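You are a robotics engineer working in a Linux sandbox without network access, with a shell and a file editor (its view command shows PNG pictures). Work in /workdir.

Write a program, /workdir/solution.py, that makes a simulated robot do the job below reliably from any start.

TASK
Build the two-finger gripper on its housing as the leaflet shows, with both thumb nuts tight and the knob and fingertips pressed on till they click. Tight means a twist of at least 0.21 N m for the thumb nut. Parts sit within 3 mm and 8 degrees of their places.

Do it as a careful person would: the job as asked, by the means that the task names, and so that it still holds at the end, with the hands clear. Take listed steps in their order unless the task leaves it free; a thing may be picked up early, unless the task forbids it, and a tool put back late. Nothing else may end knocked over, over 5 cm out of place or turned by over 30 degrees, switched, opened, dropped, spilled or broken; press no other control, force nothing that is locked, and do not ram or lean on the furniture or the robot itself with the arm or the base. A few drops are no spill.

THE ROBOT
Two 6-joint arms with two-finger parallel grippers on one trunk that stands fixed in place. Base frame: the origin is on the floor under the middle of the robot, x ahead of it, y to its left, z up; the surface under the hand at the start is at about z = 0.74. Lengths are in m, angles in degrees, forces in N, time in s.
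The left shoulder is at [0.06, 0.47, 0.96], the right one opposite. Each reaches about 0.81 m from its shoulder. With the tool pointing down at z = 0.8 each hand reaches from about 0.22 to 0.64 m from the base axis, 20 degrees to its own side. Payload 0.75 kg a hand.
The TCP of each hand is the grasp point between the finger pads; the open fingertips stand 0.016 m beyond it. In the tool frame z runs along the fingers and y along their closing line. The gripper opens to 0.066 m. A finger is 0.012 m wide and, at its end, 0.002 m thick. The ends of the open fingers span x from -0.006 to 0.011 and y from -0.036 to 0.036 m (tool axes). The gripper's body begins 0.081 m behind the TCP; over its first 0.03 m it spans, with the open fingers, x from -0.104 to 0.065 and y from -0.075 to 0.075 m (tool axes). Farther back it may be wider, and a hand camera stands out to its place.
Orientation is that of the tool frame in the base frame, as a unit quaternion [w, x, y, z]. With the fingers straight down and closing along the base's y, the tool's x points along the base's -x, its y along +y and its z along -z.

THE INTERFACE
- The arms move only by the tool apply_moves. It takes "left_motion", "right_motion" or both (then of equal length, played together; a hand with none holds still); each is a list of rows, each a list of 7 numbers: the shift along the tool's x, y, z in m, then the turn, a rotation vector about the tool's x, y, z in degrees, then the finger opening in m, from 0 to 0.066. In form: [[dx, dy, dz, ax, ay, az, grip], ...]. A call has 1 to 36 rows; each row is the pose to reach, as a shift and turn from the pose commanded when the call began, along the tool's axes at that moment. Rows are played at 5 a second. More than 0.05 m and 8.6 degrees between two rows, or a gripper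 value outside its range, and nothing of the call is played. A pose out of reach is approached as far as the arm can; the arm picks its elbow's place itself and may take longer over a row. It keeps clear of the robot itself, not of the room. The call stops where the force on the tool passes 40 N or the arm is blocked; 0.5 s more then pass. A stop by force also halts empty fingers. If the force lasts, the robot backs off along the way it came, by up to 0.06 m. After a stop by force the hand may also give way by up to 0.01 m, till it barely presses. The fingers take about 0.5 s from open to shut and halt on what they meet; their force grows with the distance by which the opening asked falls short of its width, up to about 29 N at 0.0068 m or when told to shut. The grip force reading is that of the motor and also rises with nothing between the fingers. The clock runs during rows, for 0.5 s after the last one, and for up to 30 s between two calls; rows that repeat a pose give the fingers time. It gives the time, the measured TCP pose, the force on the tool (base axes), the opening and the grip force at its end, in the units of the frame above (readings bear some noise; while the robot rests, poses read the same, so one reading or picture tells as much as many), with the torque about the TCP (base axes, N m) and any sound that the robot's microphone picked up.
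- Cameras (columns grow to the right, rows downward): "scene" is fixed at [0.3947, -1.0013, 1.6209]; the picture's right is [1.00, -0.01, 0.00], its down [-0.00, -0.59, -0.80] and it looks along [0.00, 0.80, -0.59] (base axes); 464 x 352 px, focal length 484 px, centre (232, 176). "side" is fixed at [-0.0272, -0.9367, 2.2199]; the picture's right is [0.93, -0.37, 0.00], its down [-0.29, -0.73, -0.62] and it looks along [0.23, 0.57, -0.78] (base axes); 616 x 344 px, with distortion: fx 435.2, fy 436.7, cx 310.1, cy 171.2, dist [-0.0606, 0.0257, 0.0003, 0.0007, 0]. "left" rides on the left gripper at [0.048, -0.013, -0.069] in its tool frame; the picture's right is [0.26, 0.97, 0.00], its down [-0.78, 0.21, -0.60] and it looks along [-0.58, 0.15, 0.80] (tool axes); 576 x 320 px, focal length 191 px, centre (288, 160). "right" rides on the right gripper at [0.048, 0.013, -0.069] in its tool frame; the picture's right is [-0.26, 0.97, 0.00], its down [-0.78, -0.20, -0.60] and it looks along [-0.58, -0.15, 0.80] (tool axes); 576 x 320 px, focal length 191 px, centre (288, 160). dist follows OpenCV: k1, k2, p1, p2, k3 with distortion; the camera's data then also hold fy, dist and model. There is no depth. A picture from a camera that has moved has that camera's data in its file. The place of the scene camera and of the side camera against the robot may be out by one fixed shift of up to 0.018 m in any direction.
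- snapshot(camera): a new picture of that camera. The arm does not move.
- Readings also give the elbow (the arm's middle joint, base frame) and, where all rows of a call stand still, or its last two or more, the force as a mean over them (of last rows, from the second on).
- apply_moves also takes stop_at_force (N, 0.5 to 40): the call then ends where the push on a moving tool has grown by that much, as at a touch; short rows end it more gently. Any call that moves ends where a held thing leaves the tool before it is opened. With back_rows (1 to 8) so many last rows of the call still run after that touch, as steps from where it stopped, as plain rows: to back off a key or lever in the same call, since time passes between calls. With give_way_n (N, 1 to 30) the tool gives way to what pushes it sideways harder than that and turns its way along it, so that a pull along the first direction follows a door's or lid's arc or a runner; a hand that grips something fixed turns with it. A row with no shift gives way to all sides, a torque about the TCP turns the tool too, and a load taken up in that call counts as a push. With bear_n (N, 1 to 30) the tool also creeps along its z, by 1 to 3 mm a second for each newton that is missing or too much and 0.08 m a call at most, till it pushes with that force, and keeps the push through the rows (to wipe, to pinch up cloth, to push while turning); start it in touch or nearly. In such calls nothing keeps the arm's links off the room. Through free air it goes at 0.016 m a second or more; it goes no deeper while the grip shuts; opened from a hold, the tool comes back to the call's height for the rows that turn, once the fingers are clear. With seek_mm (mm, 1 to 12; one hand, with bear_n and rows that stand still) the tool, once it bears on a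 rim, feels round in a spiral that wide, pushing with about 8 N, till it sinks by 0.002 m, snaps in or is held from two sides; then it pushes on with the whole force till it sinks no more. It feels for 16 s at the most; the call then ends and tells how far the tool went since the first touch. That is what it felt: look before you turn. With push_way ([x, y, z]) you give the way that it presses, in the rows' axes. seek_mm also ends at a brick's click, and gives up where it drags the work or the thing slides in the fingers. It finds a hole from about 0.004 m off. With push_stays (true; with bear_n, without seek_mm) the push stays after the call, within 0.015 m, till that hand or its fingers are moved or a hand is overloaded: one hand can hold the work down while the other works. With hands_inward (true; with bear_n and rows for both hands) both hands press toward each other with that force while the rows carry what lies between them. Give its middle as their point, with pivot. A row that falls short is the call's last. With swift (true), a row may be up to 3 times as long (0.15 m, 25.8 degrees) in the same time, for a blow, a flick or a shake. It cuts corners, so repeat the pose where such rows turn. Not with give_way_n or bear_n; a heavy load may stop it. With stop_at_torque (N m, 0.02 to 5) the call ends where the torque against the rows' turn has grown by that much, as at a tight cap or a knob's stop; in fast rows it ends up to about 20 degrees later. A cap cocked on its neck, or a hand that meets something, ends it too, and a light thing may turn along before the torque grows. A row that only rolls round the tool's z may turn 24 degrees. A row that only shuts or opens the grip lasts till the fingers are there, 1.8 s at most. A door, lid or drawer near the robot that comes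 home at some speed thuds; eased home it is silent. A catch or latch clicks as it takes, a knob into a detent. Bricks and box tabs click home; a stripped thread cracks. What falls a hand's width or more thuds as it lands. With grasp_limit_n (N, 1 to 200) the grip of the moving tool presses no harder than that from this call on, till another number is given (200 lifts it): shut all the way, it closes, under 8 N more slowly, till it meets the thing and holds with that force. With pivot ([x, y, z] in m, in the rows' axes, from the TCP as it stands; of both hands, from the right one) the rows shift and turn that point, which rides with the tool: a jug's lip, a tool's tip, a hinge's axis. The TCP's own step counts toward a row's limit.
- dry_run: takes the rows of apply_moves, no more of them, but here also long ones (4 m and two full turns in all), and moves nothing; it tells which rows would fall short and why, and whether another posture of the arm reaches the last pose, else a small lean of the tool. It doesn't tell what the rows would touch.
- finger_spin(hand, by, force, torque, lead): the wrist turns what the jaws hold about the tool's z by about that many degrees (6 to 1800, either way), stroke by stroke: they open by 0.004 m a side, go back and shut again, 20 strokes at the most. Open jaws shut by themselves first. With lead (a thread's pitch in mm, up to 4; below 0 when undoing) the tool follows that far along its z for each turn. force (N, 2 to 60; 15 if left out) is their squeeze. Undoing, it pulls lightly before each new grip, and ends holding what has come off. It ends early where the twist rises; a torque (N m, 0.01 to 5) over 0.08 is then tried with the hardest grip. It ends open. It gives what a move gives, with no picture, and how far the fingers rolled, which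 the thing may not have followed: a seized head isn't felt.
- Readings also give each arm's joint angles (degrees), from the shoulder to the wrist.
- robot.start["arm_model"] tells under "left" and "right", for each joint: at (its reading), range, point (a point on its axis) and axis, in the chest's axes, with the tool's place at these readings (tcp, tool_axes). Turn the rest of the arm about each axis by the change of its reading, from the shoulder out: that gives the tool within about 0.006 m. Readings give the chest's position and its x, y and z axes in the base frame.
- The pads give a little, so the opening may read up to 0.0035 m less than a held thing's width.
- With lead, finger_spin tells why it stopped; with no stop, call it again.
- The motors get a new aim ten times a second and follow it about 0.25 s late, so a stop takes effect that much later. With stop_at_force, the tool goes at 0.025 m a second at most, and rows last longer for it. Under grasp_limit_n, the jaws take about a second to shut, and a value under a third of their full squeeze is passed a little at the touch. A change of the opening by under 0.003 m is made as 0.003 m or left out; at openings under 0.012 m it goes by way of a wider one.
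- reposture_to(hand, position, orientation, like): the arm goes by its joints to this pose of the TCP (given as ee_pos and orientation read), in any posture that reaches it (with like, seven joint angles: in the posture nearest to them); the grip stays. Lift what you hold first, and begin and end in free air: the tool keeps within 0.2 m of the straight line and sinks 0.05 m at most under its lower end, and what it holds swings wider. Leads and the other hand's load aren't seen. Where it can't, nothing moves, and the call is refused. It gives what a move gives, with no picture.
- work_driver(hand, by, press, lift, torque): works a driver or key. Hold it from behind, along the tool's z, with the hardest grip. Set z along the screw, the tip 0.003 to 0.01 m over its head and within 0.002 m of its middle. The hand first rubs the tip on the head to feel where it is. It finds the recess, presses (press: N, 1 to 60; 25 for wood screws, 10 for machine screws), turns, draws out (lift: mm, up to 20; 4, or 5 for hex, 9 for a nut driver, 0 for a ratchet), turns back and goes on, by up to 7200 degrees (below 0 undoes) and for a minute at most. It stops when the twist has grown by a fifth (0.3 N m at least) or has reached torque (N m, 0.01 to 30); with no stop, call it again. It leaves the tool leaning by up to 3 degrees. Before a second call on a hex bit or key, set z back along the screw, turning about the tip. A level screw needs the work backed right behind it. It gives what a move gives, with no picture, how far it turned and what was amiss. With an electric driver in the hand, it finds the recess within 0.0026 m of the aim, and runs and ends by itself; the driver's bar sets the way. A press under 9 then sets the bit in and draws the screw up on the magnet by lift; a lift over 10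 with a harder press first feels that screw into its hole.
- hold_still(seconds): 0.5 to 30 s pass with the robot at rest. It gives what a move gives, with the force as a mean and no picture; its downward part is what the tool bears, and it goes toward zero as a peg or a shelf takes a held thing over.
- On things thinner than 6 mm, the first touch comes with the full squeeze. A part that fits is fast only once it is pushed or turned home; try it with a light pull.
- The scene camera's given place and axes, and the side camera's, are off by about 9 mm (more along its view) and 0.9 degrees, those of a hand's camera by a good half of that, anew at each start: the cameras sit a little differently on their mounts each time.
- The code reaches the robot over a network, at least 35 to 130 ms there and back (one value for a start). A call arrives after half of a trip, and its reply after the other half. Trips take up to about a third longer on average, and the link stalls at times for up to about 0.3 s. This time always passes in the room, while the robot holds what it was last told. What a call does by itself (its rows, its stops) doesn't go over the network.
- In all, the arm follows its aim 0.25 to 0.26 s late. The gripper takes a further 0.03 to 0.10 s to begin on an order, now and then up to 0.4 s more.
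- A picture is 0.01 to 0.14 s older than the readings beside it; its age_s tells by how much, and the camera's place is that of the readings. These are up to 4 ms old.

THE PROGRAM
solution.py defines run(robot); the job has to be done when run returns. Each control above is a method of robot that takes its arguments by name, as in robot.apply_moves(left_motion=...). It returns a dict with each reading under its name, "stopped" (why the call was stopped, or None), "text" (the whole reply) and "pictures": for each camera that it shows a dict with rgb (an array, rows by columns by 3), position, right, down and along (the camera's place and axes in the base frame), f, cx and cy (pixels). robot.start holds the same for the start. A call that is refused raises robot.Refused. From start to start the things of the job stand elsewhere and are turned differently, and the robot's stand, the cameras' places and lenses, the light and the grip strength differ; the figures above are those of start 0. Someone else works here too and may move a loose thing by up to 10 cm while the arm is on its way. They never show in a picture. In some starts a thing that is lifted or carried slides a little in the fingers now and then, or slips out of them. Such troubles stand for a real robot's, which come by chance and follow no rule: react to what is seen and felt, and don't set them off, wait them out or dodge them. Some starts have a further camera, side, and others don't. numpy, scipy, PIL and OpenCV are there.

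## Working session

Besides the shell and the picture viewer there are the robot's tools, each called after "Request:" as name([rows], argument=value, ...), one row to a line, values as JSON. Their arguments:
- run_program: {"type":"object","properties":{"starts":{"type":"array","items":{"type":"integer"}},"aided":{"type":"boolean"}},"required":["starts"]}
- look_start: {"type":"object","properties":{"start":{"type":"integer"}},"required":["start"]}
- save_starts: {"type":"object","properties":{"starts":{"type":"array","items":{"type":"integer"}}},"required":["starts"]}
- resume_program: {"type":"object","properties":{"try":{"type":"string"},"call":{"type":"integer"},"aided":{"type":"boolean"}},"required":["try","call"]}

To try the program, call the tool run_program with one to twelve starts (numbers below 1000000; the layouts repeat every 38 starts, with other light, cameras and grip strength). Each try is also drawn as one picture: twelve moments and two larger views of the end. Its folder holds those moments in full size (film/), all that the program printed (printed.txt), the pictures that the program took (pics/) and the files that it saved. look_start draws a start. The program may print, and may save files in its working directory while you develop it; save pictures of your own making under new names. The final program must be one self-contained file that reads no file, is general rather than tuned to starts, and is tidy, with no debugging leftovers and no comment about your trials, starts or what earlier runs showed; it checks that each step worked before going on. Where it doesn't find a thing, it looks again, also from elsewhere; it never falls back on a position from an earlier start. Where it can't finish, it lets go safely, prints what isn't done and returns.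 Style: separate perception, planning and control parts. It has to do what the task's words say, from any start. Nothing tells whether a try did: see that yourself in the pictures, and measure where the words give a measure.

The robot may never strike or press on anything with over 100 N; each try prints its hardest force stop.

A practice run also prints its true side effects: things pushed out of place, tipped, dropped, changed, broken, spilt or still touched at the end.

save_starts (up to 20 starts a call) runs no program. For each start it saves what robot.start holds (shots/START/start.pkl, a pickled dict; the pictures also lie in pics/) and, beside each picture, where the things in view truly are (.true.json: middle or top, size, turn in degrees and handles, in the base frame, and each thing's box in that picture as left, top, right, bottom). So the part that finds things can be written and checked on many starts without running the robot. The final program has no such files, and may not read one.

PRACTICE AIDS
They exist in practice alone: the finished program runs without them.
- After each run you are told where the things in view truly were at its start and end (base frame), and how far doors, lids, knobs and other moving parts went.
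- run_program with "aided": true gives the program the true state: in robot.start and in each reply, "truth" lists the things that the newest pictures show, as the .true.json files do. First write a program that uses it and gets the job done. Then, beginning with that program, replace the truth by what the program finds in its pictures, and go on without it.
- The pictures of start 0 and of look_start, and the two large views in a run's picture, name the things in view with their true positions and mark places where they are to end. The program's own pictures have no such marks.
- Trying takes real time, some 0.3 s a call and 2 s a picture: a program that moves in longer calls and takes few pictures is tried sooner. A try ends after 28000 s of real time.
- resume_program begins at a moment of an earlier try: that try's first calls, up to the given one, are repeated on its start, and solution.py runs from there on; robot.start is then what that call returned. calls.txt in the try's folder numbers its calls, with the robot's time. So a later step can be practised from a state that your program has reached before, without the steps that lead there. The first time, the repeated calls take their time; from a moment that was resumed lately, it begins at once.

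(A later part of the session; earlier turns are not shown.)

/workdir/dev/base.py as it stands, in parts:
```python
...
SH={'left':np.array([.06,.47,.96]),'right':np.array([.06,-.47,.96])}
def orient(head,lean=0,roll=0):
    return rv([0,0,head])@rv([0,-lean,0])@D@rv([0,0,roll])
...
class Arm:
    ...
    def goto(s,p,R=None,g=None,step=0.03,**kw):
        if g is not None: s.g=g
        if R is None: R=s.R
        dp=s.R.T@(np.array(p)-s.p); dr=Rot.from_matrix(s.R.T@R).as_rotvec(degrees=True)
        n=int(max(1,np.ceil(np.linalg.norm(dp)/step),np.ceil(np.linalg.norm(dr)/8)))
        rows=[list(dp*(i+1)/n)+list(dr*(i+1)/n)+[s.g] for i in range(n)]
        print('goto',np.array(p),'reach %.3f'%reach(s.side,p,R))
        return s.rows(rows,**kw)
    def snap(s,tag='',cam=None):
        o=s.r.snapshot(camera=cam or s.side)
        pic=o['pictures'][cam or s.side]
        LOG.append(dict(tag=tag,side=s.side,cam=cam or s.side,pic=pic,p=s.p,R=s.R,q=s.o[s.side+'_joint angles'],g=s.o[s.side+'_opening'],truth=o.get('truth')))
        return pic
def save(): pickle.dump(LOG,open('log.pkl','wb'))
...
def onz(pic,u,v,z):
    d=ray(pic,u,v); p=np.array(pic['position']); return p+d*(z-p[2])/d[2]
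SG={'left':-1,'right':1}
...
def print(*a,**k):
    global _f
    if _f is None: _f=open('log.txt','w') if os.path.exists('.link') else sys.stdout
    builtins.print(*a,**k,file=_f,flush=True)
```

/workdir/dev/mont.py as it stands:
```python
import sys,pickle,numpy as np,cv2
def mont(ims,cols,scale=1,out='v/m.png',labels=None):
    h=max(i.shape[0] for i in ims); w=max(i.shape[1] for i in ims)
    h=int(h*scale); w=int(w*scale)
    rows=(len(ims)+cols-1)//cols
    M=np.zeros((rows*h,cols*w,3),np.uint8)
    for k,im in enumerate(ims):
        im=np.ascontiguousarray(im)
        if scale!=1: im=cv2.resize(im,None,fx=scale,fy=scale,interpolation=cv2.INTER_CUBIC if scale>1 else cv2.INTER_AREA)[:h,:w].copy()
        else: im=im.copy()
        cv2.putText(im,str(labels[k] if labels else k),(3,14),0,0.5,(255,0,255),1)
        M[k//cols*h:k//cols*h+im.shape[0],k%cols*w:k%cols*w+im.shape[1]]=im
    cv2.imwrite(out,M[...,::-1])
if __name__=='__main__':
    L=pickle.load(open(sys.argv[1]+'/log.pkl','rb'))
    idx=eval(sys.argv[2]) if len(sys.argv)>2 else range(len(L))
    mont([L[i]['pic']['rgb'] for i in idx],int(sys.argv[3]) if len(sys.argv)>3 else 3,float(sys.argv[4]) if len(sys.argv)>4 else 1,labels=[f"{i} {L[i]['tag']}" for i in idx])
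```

View /workdir/v/m.png

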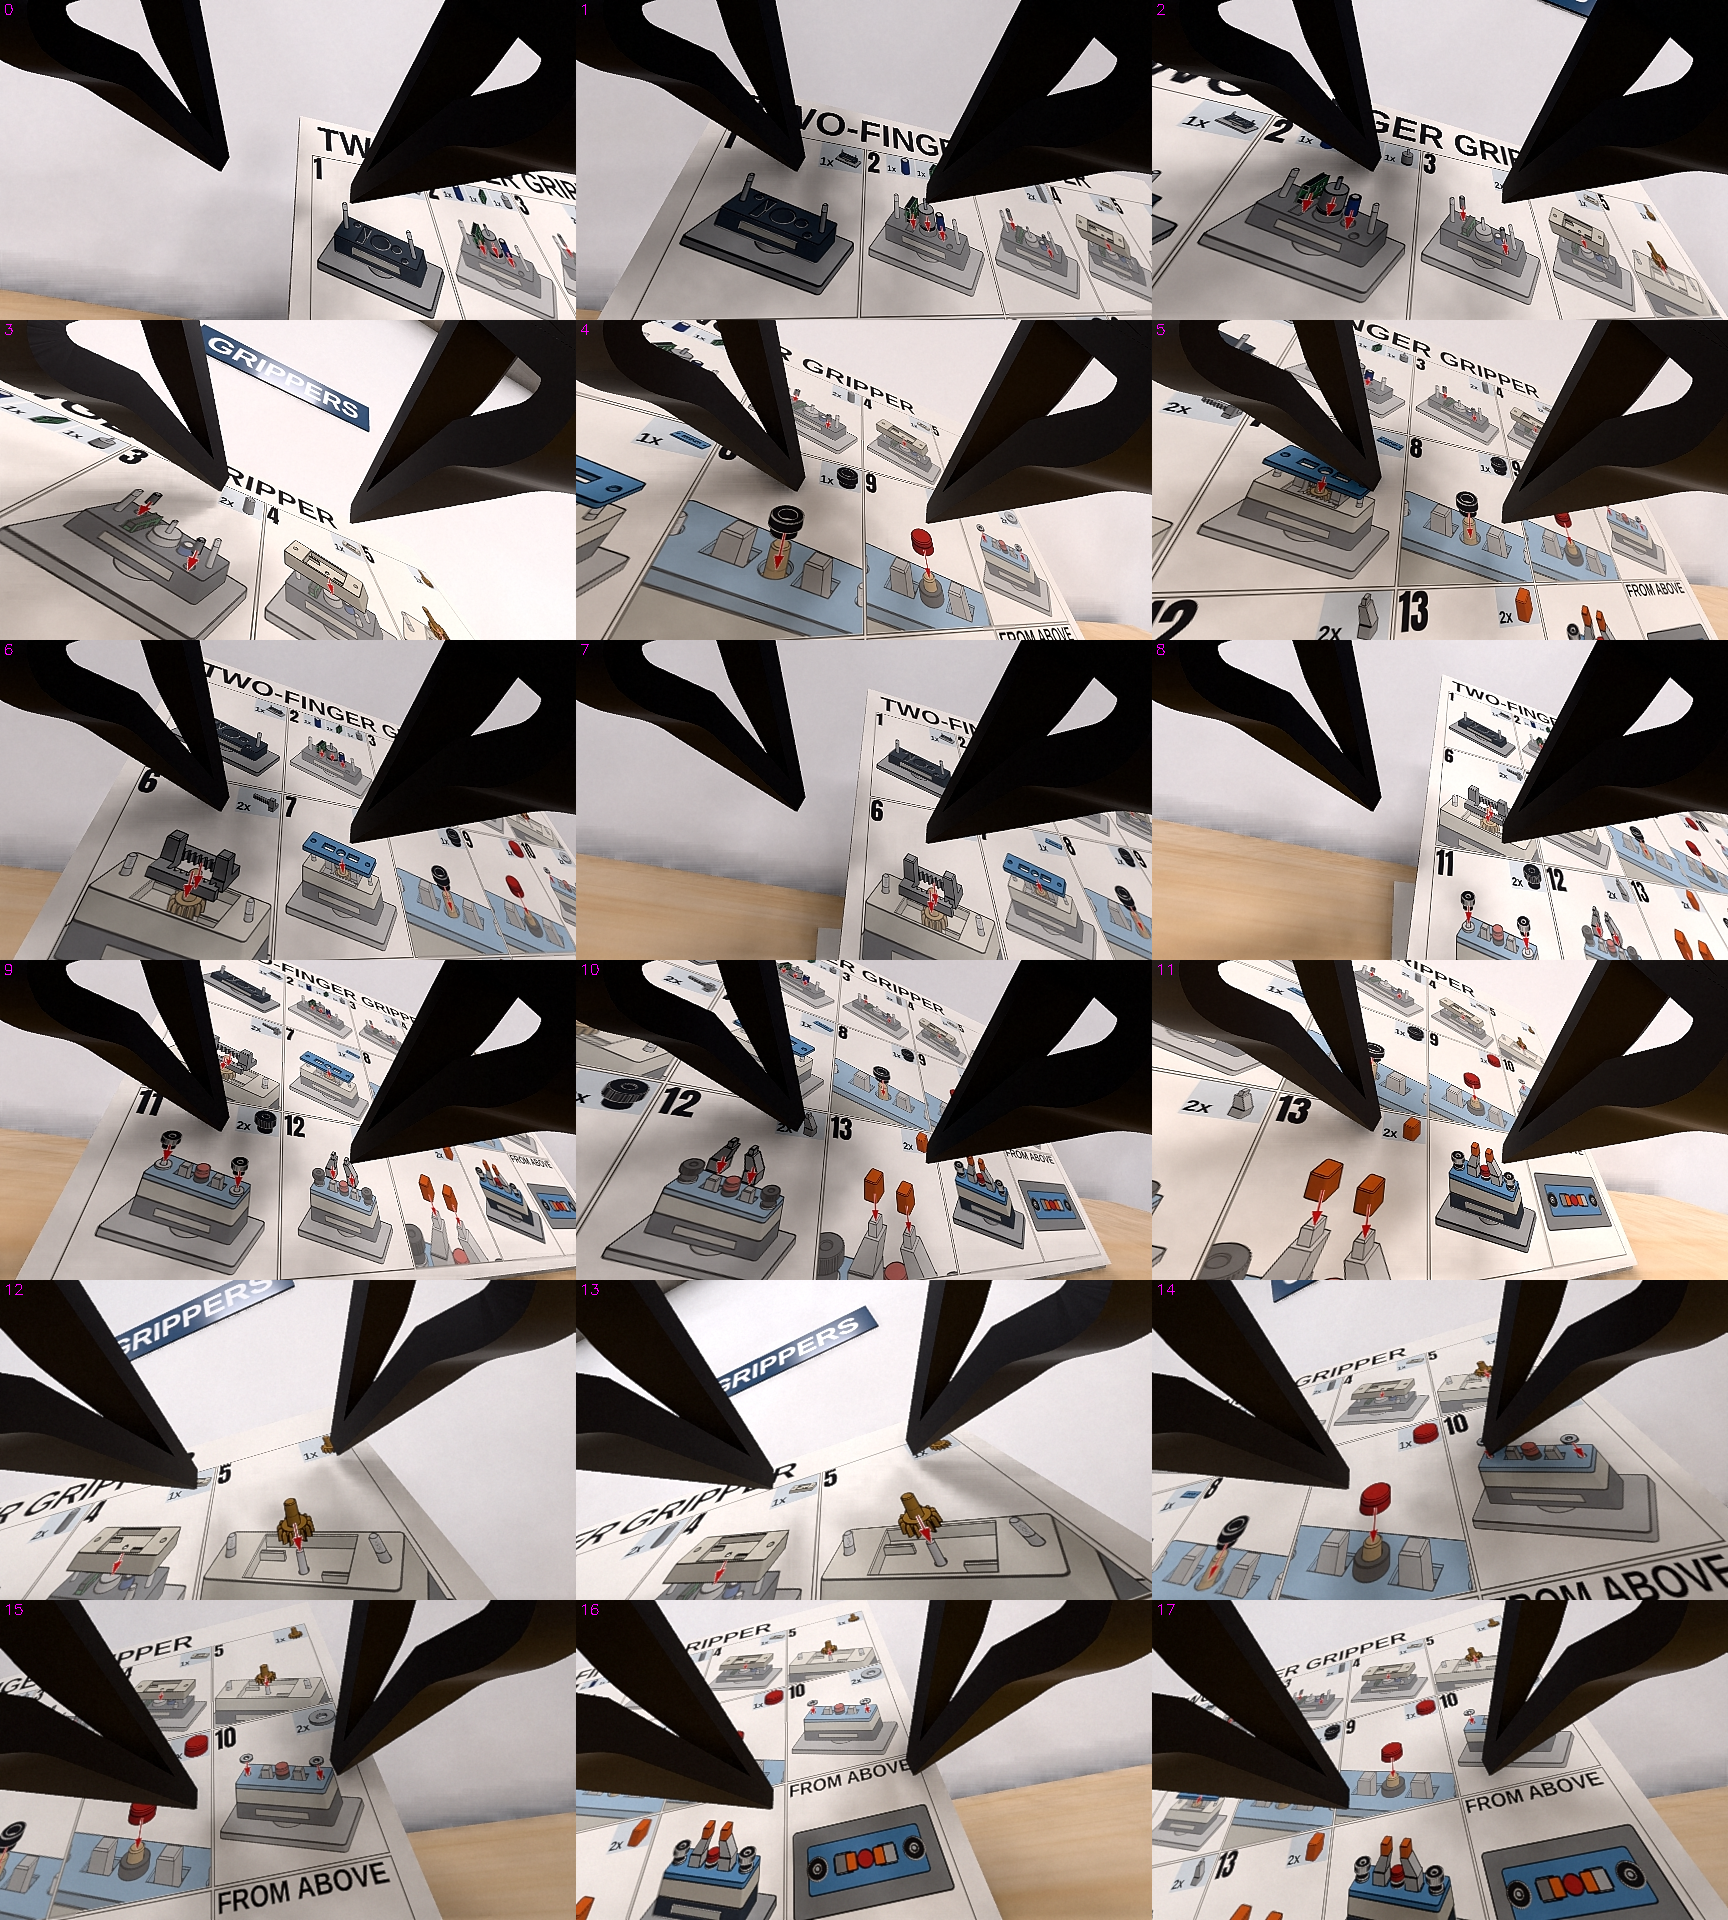

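```bash
cd /workdir; python3 - <<'E'
import sys; sys.path.insert(0,'dev')
from mont import *
L=pickle.load(open('runs/007_start15/log.pkl','rb'))
def c(i,x,y,w=200,h=150):
    im=L[i]['pic']['rgb'][::-1,::-1]; x-=576*(i%3); y-=320*(i//3)
    x=int(np.clip(x-w/2,0,576-w)); y=int(np.clip(y-h/2,0,320-h))
    im=im[y:y+h,x:x+w].astype(float); return (255*(im/255)**0.7).astype(np.uint8)
mont([c(1,768,235),c(2,1310,230),c(3,150,550),c(13,725,1545),c(12,305,1545),c(6,185,885),c(5,1310,510),c(4,780,560),c(10,720,1200),c(11,1350,1210),c(16,715,1870),c(17,1575,1870)],3,3.0)
E
```

```text
(no output)
```

View /workdir/v/m.png

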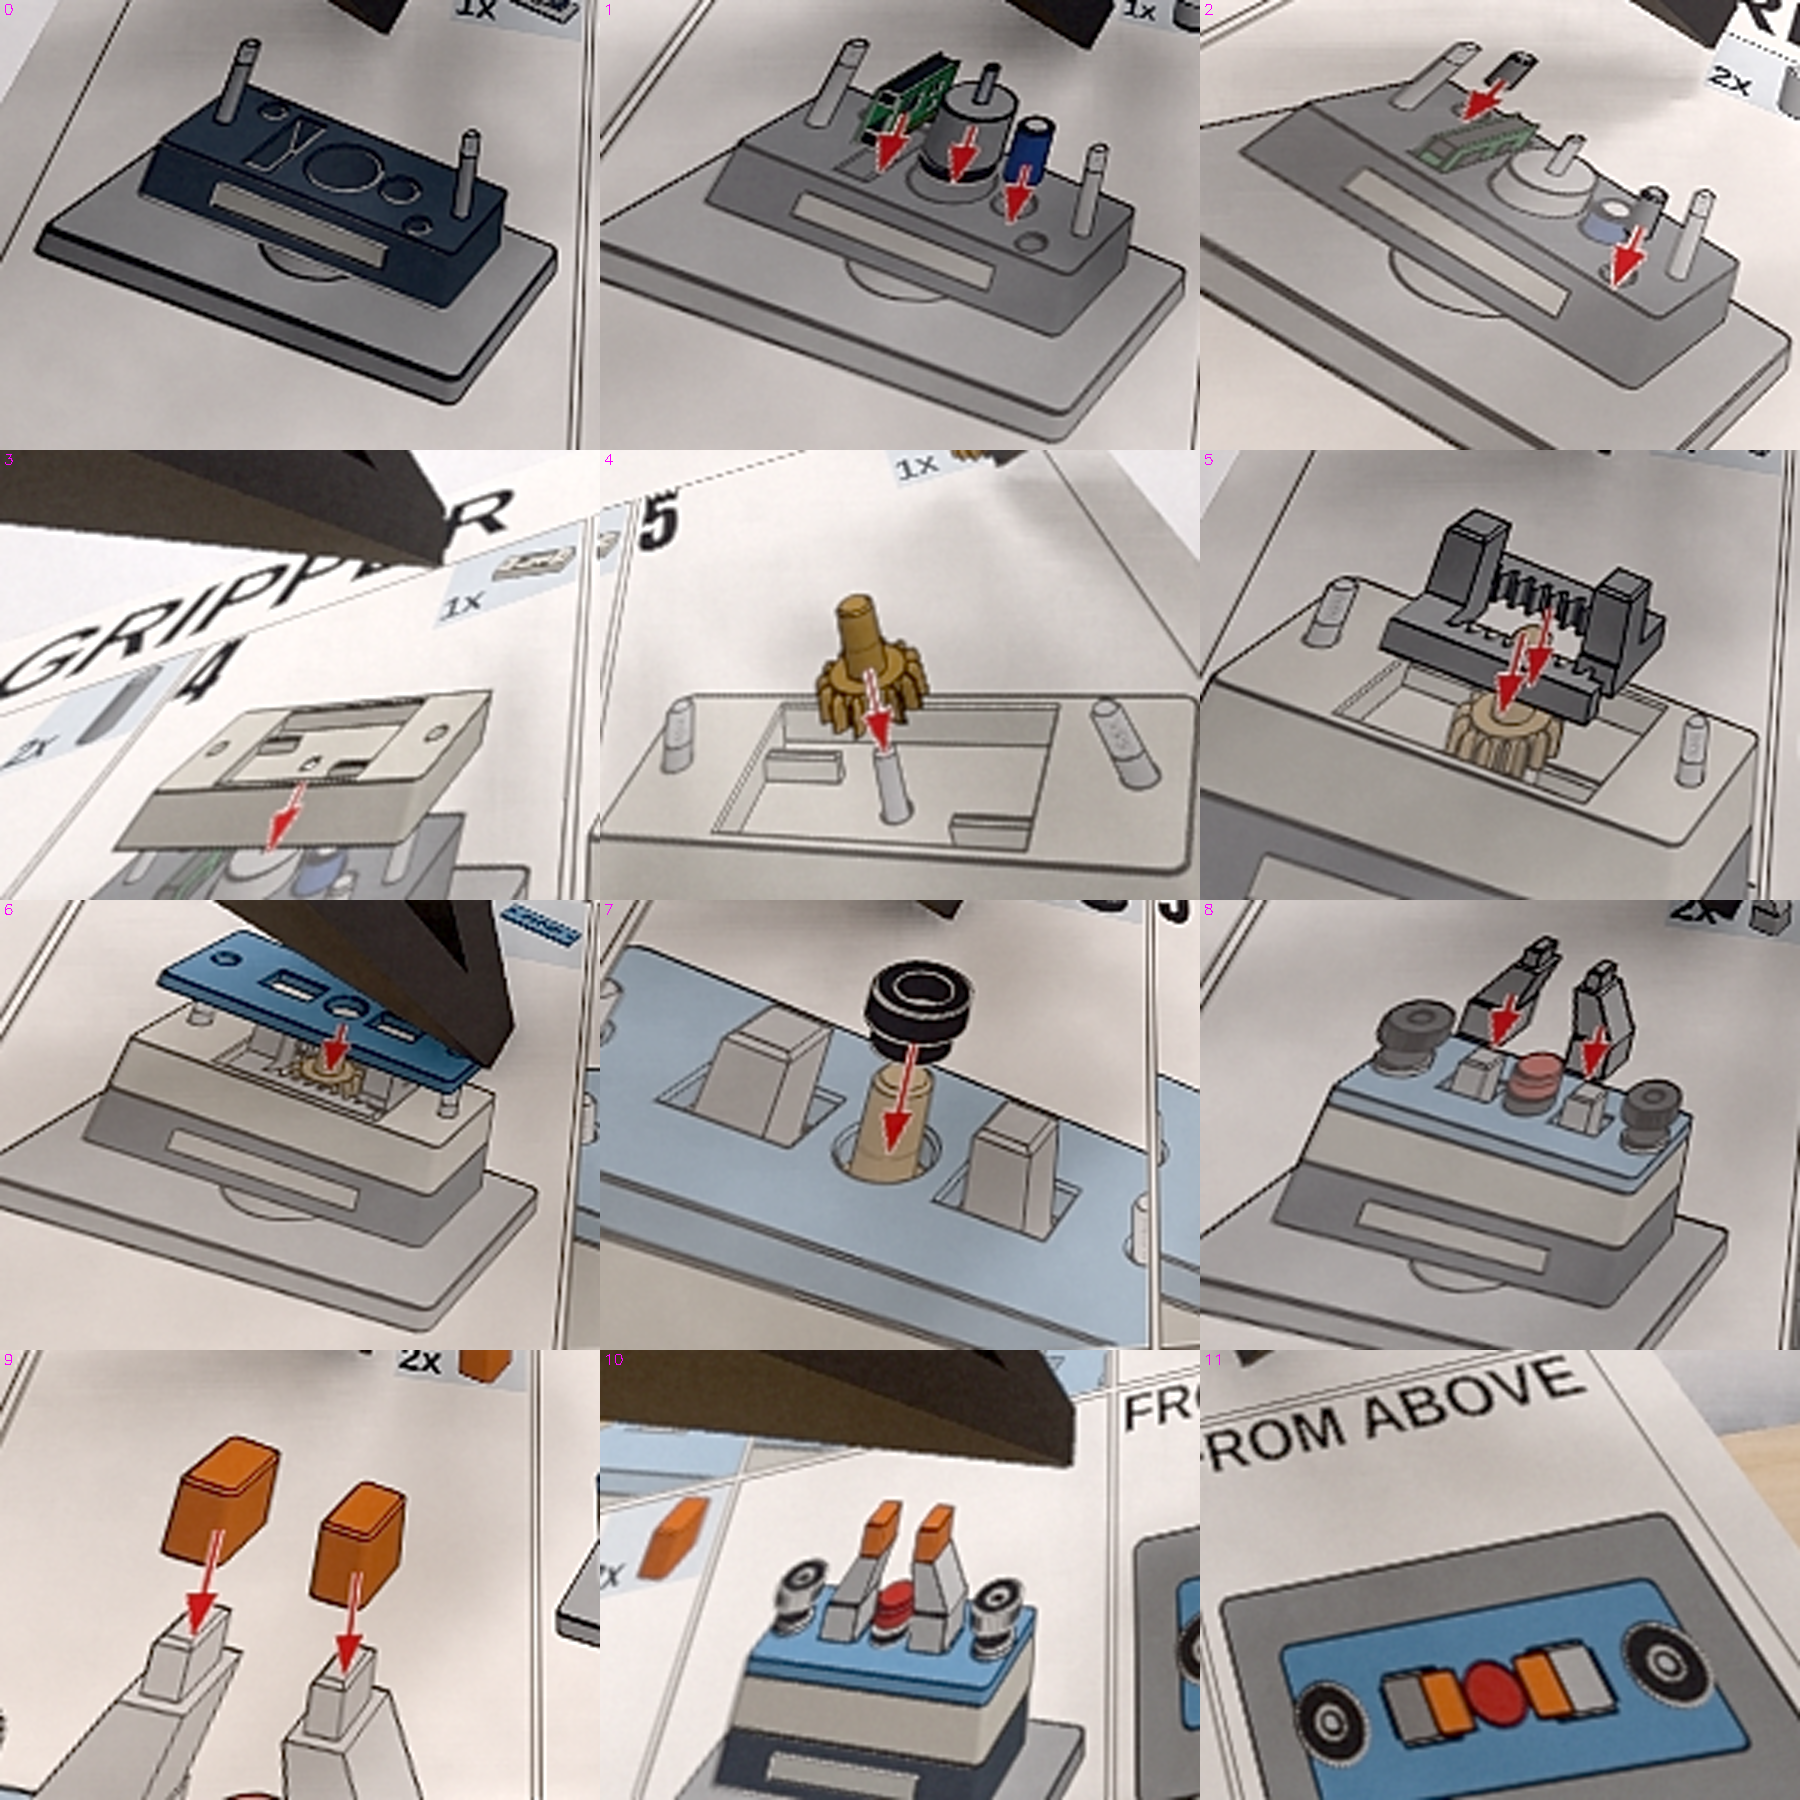

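```bash
cd /workdir; python3 - <<'E'
import sys; sys.path.insert(0,'dev')
from mont import *
ims=[];lab=[]
for s in (12,13,18,25,26,8):
    d=pickle.load(open(f'shots/{s}/start.pkl','rb'))
    for c in ('left','right'): ims.append(d['pictures'][c]['rgb']); lab.append(f'{s} {c}')
mont(ims,3,labels=lab)
E
cat dev/base.py > solution.py; cat >> solution.py <<'E'
import cv2
def blobs(pic,z=0.75):
    hsv=cv2.cvtColor(pic['rgb'],cv2.COLOR_RGB2HSV); out=[]
    for name,m in (('tip',(hsv[...,0]>3)&(hsv[...,0]<13)&(hsv[...,1]>170)&(hsv[...,2]>90)),('knob',((hsv[...,0]<3)|(hsv[...,0]>172))&(hsv[...,1]>150)&(hsv[...,2]>70)),('black',hsv[...,2]<50)):
        n,l,st,c=cv2.connectedComponentsWithStats(m.astype(np.uint8))
        for i in range(1,n):
            X=onz(pic,*c[i],z)
            if 12<st[i,4]<200 and 0.19<X[0]<0.63 and abs(X[1])<0.55: out.append(dict(name=name,centre=list(X),foot_top_z=[.74,.765],size=[.025,.025,.025]))
    return out
def run(robot):
    T0=time.time(); print('T0',T0)
    A={k:Arm(robot,k) for k in SG}
    th=list(robot.start['truth'])
    for b in blobs(robot.start['pictures']['scene']):
        if min(np.linalg.norm(np.array(b['centre'][:2])-t['centre'][:2])-max(t['size'][:2])/2 for t in th)>0.025: th.append(b)
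    for k in SG: A[k].goto([0.3,-SG[k]*0.4,1.02])
    seen=set()
    for k in SG:
        H=A[k]
        for t in sorted(th,key=lambda t:abs(t['centre'][1]),reverse=True):
            c=np.array(t['centre']); d=np.linalg.norm((c-SH[k])[:2])
            if c[1]*SG[k]>0 or d>0.62 or t['name'] in seen: continue
            if t['name'] not in('black','toothed rack','gripper finger'): seen.add(t['name'])
            h=np.degrees(np.arctan2(c[1]-SH[k][1],c[0]-.06))
            first=True
            for roll in (-100,-10,80):
                R=orient(h,8,roll)
                p=c+R[:,0]*(-0.02); p[2]=t['foot_top_z'][1]+0.028
                for o in th:
                    if np.linalg.norm((p-o['centre'])[:2])<0.05+max(o['size'][:2])/2: p[2]=max(p[2],o['foot_top_z'][1]+0.028)
                    if np.linalg.norm((p-o['centre'])[:2])<0.13+max(o['size'][:2])/2: p[2]=max(p[2],o['foot_top_z'][1]-0.03)
                if first: H.goto([*H.p[:2],0.89]); H.goto([*p[:2],0.89],R); first=False
                H.goto(p,R,step=0.04); t1=time.time(); H.snap(t['name']); print('snap',time.time()-t1)
        H.goto([*H.p[:2],0.9]); H.goto([0.3,-SG[k]*0.4,1.02],D)
    save(); print('T1',time.time(),time.time()-T0)
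E
```

```text
(no output)
```

View /workdir/v/m.png

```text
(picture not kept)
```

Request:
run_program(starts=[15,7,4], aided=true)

```text
start 15: the program ran to its end; ended at 251 s after 166 calls; force stops 0; side effects: none; picture: runs/008_start15/film.png
truly, at the start (base frame, m): gripper housing middle [0.396, 0.038, 0.792], turned -90.0 degrees; motor middle [0.288, 0.251, 0.772], turned -118.0 degrees; driver board middle [0.36, 0.454, 0.756], turned -9.0 degrees; capacitor middle [0.199, 0.27, 0.756], turned -19.0 degrees; rack guide middle [0.333, 0.349, 0.755], turned -9.0 degrees; gripper cover middle [0.479, 0.238, 0.744], turned -98.0 degrees; pinion middle [0.395, 0.205, 0.76], turned 32.0 degrees; guide bush middle [0.494, 0.038, 0.748], turned 177.0 degrees; dowel pin middle [0.28, -0.113, 0.753], turned -48.0 degrees; toothed rack middle [0.251, -0.041, 0.76], turned 89.0 degrees; thick washer middle [0.233, 0.099, 0.766], turned -74.0 degrees; gripper finger middle [0.196, -0.106, 0.772], turned -82.0 degrees; dowel pin middle [0.315, 0.057, 0.753], turned 16.0 degrees; toothed rack middle [0.412, -0.12, 0.76], turned -154.0 degrees; thick washer middle [0.246, 0.055, 0.766], turned -74.0 degrees; gripper finger middle [0.561, -0.343, 0.772], turned 4.0 degrees
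truly, at the end (base frame, m): gripper housing middle [0.396, 0.038, 0.792], turned -90.0 degrees; motor middle [0.288, 0.251, 0.772], turned -118.0 degrees; driver board middle [0.36, 0.454, 0.756], turned -9.0 degrees; capacitor middle [0.199, 0.27, 0.756], turned -19.0 degrees; rack guide middle [0.333, 0.349, 0.755], turned -9.0 degrees; gripper cover middle [0.479, 0.238, 0.744], turned -98.0 degrees; pinion middle [0.395, 0.205, 0.76], turned 32.0 degrees; guide bush middle [0.494, 0.038, 0.748], turned 177.0 degrees; dowel pin middle [0.28, -0.113, 0.753], turned -48.0 degrees; toothed rack middle [0.251, -0.041, 0.76], turned 89.0 degrees; thick washer middle [0.233, 0.099, 0.766], turned -74.0 degrees; gripper finger middle [0.196, -0.106, 0.772], turned -82.0 degrees; dowel pin middle [0.315, 0.057, 0.753], turned 16.0 degrees; toothed rack middle [0.412, -0.12, 0.76], turned -154.0 degrees; thick washer middle [0.246, 0.055, 0.766], turned -74.0 degrees; gripper finger middle [0.561, -0.343, 0.772], turned 4.0 degrees

start 7: the program ran to its end; ended at 192 s after 126 calls; force stops 0; side effects: none; picture: runs/008_start7/film.png
truly, at the start (base frame, m): gripper housing middle [0.499, -0.081, 0.792], turned -88.0 degrees; motor middle [0.356, -0.151, 0.772], turned -147.0 degrees; driver board middle [0.545, 0.36, 0.756], turned 18.0 degrees; capacitor middle [0.658, 0.105, 0.756], turned 99.0 degrees; rack guide middle [0.355, 0.227, 0.755], turned -96.0 degrees; gripper cover middle [0.526, 0.206, 0.744], turned -179.0 degrees; pinion middle [0.548, -0.242, 0.76], turned 91.0 degrees; guide bush middle [0.466, -0.221, 0.748], turned 33.0 degrees; dowel pin middle [0.455, 0.333, 0.753], turned 169.0 degrees; toothed rack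 middle [0.489, 0.077, 0.76], turned 112.0 degrees; thick washer middle [0.359, -0.03, 0.766], turned -88.0 degrees; gripper finger middle [0.633, -0.132, 0.772], turned 3.0 degrees; dowel pin middle [0.558, 0.075, 0.753], turned -154.0 degrees; toothed rack middle [0.438, -0.353, 0.76], turned -133.0 degrees; thick washer middle [0.361, -0.076, 0.766], turned -88.0 degrees; gripper finger middle [0.442, -0.278, 0.772], turned -179.0 degrees
truly, at the end (base frame, m): gripper housing middle [0.499, -0.081, 0.792], turned -88.0 degrees; motor middle [0.356, -0.151, 0.772], turned -147.0 degrees; driver board middle [0.545, 0.36, 0.756], turned 18.0 degrees; capacitor middle [0.658, 0.105, 0.756], turned 99.0 degrees; rack guide middle [0.371, 0.278, 0.755], turned -96.0 degrees; gripper cover middle [0.526, 0.206, 0.744], turned -179.0 degrees; pinion middle [0.548, -0.242, 0.76], turned 91.0 degrees; guide bush middle [0.466, -0.221, 0.748], turned 33.0 degrees; dowel pin middle [0.455, 0.333, 0.753], turned 169.0 degrees; toothed rack middle [0.489, 0.077, 0.76], turned 112.0 degrees; thick washer middle [0.359, -0.03, 0.766], turned -88.0 degrees; gripper finger middle [0.633, -0.132, 0.772], turned 3.0 degrees; dowel pin middle [0.558, 0.075, 0.753], turned -154.0 degrees; toothed rack middle [0.438, -0.353, 0.76], turned -133.0 degrees; thick washer middle [0.361, -0.076, 0.766], turned -88.0 degrees; gripper finger middle [0.442, -0.278, 0.772], turned -179.0 degrees

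start 4: the program ran to its end; ended at 224 s after 150 calls; force stops 0; side effects: none; picture: runs/008_start4/film.png
truly, at the start (base frame, m): gripper housing middle [0.38, -0.055, 0.792], turned 86.0 degrees; motor middle [0.401, 0.367, 0.772], turned -4.0 degrees; driver board middle [0.343, 0.096, 0.756], turned 62.0 degrees; capacitor middle [0.596, 0.313, 0.756], turned 61.0 degrees; rack guide middle [0.309, 0.222, 0.755], turned 57.0 degrees; gripper cover middle [0.519, 0.253, 0.744], turned -95.0 degrees; pinion middle [0.571, -0.398, 0.76], turned -103.0 degrees; guide bush middle [0.468, -0.15, 0.748], turned 36.0 degrees; dowel pin middle [0.577, 0.036, 0.753], turned -47.0 degrees; toothed rack middle [0.245, -0.166, 0.76], turned 124.0 degrees; thick washer middle [0.242, -0.017, 0.766], turned -101.0 degrees; gripper finger middle [0.295, -0.375, 0.772], turned 71.0 degrees; dowel pin middle [0.369, 0.41, 0.753], turned 25.0 degrees; toothed rack middle [0.39, -0.251, 0.76], turned 77.0 degrees; thick washer middle [0.233, -0.062, 0.766], turned -101.0 degrees; gripper finger middle [0.218, -0.347, 0.772], turned -6.0 degrees
truly, at the end (base frame, m): gripper housing middle [0.38, -0.055, 0.792], turned 86.0 degrees; motor middle [0.463, 0.291, 0.772], turned -2.0 degrees; driver board middle [0.343, 0.096, 0.756], turned 62.0 degrees; capacitor middle [0.596, 0.313, 0.756], turned 61.0 degrees; rack guide middle [0.305, 0.226, 0.755], turned 54.0 degrees; gripper cover middle [0.509, 0.267, 0.744], turned -101.0 degrees; pinion middle [0.571, -0.398, 0.76], turned -103.0 degrees; guide bush middle [0.468, -0.15, 0.748], turned 36.0 degrees; dowel pin middle [0.577, 0.036, 0.753], turned -47.0 degrees; toothed rack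 middle [0.245, -0.166, 0.76], turned 124.0 degrees; thick washer middle [0.242, -0.017, 0.766], turned -101.0 degrees; gripper finger middle [0.295, -0.375, 0.772], turned 71.0 degrees; dowel pin middle [0.369, 0.41, 0.753], turned 25.0 degrees; toothed rack middle [0.39, -0.251, 0.76], turned 77.0 degrees; thick washer middle [0.233, -0.062, 0.766], turned -101.0 degrees; gripper finger middle [0.218, -0.347, 0.772], turned -6.0 degrees
```

```bash
cd /workdir; ls runs; for d in $(ls -d runs/* | tail -3); do grep -E '^T[01]' $d/log.txt; grep -c snap $d/log.txt; grep snap $d/log.txt | head -3; done
```

```text
003_start7
004_start0
005_start0
006_start0
007_start15
008_start15
008_start4
008_start7
T0 1798070086.0498288
T1 1798070313.2462614 227.19643330574036
60
snap 1.2070934772491455
snap 1.1351509094238281
snap 0.8965508937835693
T0 1798070083.4222345
T1 1798070272.1408486 188.71861481666565
54
snap 0.777423620223999
snap 0.8191280364990234
snap 0.7088577747344971
T0 1798070085.6421297
T1 1798070242.8754013 157.2332718372345
45
snap 0.9374070167541504
snap 0.7180168628692627
snap 0.946631669998169
```

```bash
cd /workdir; python3 - <<'E'
import sys; sys.path.insert(0,'dev')
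from mont import *
L=pickle.load(open('runs/008_start15/log.pkl','rb'))
mont([l['pic']['rgb'][:200,170:410][::-1,::-1] for l in L],8,labels=[f"{i} {l['tag']}" for i,l in enumerate(L)])
E
```

```text
(no output)
```

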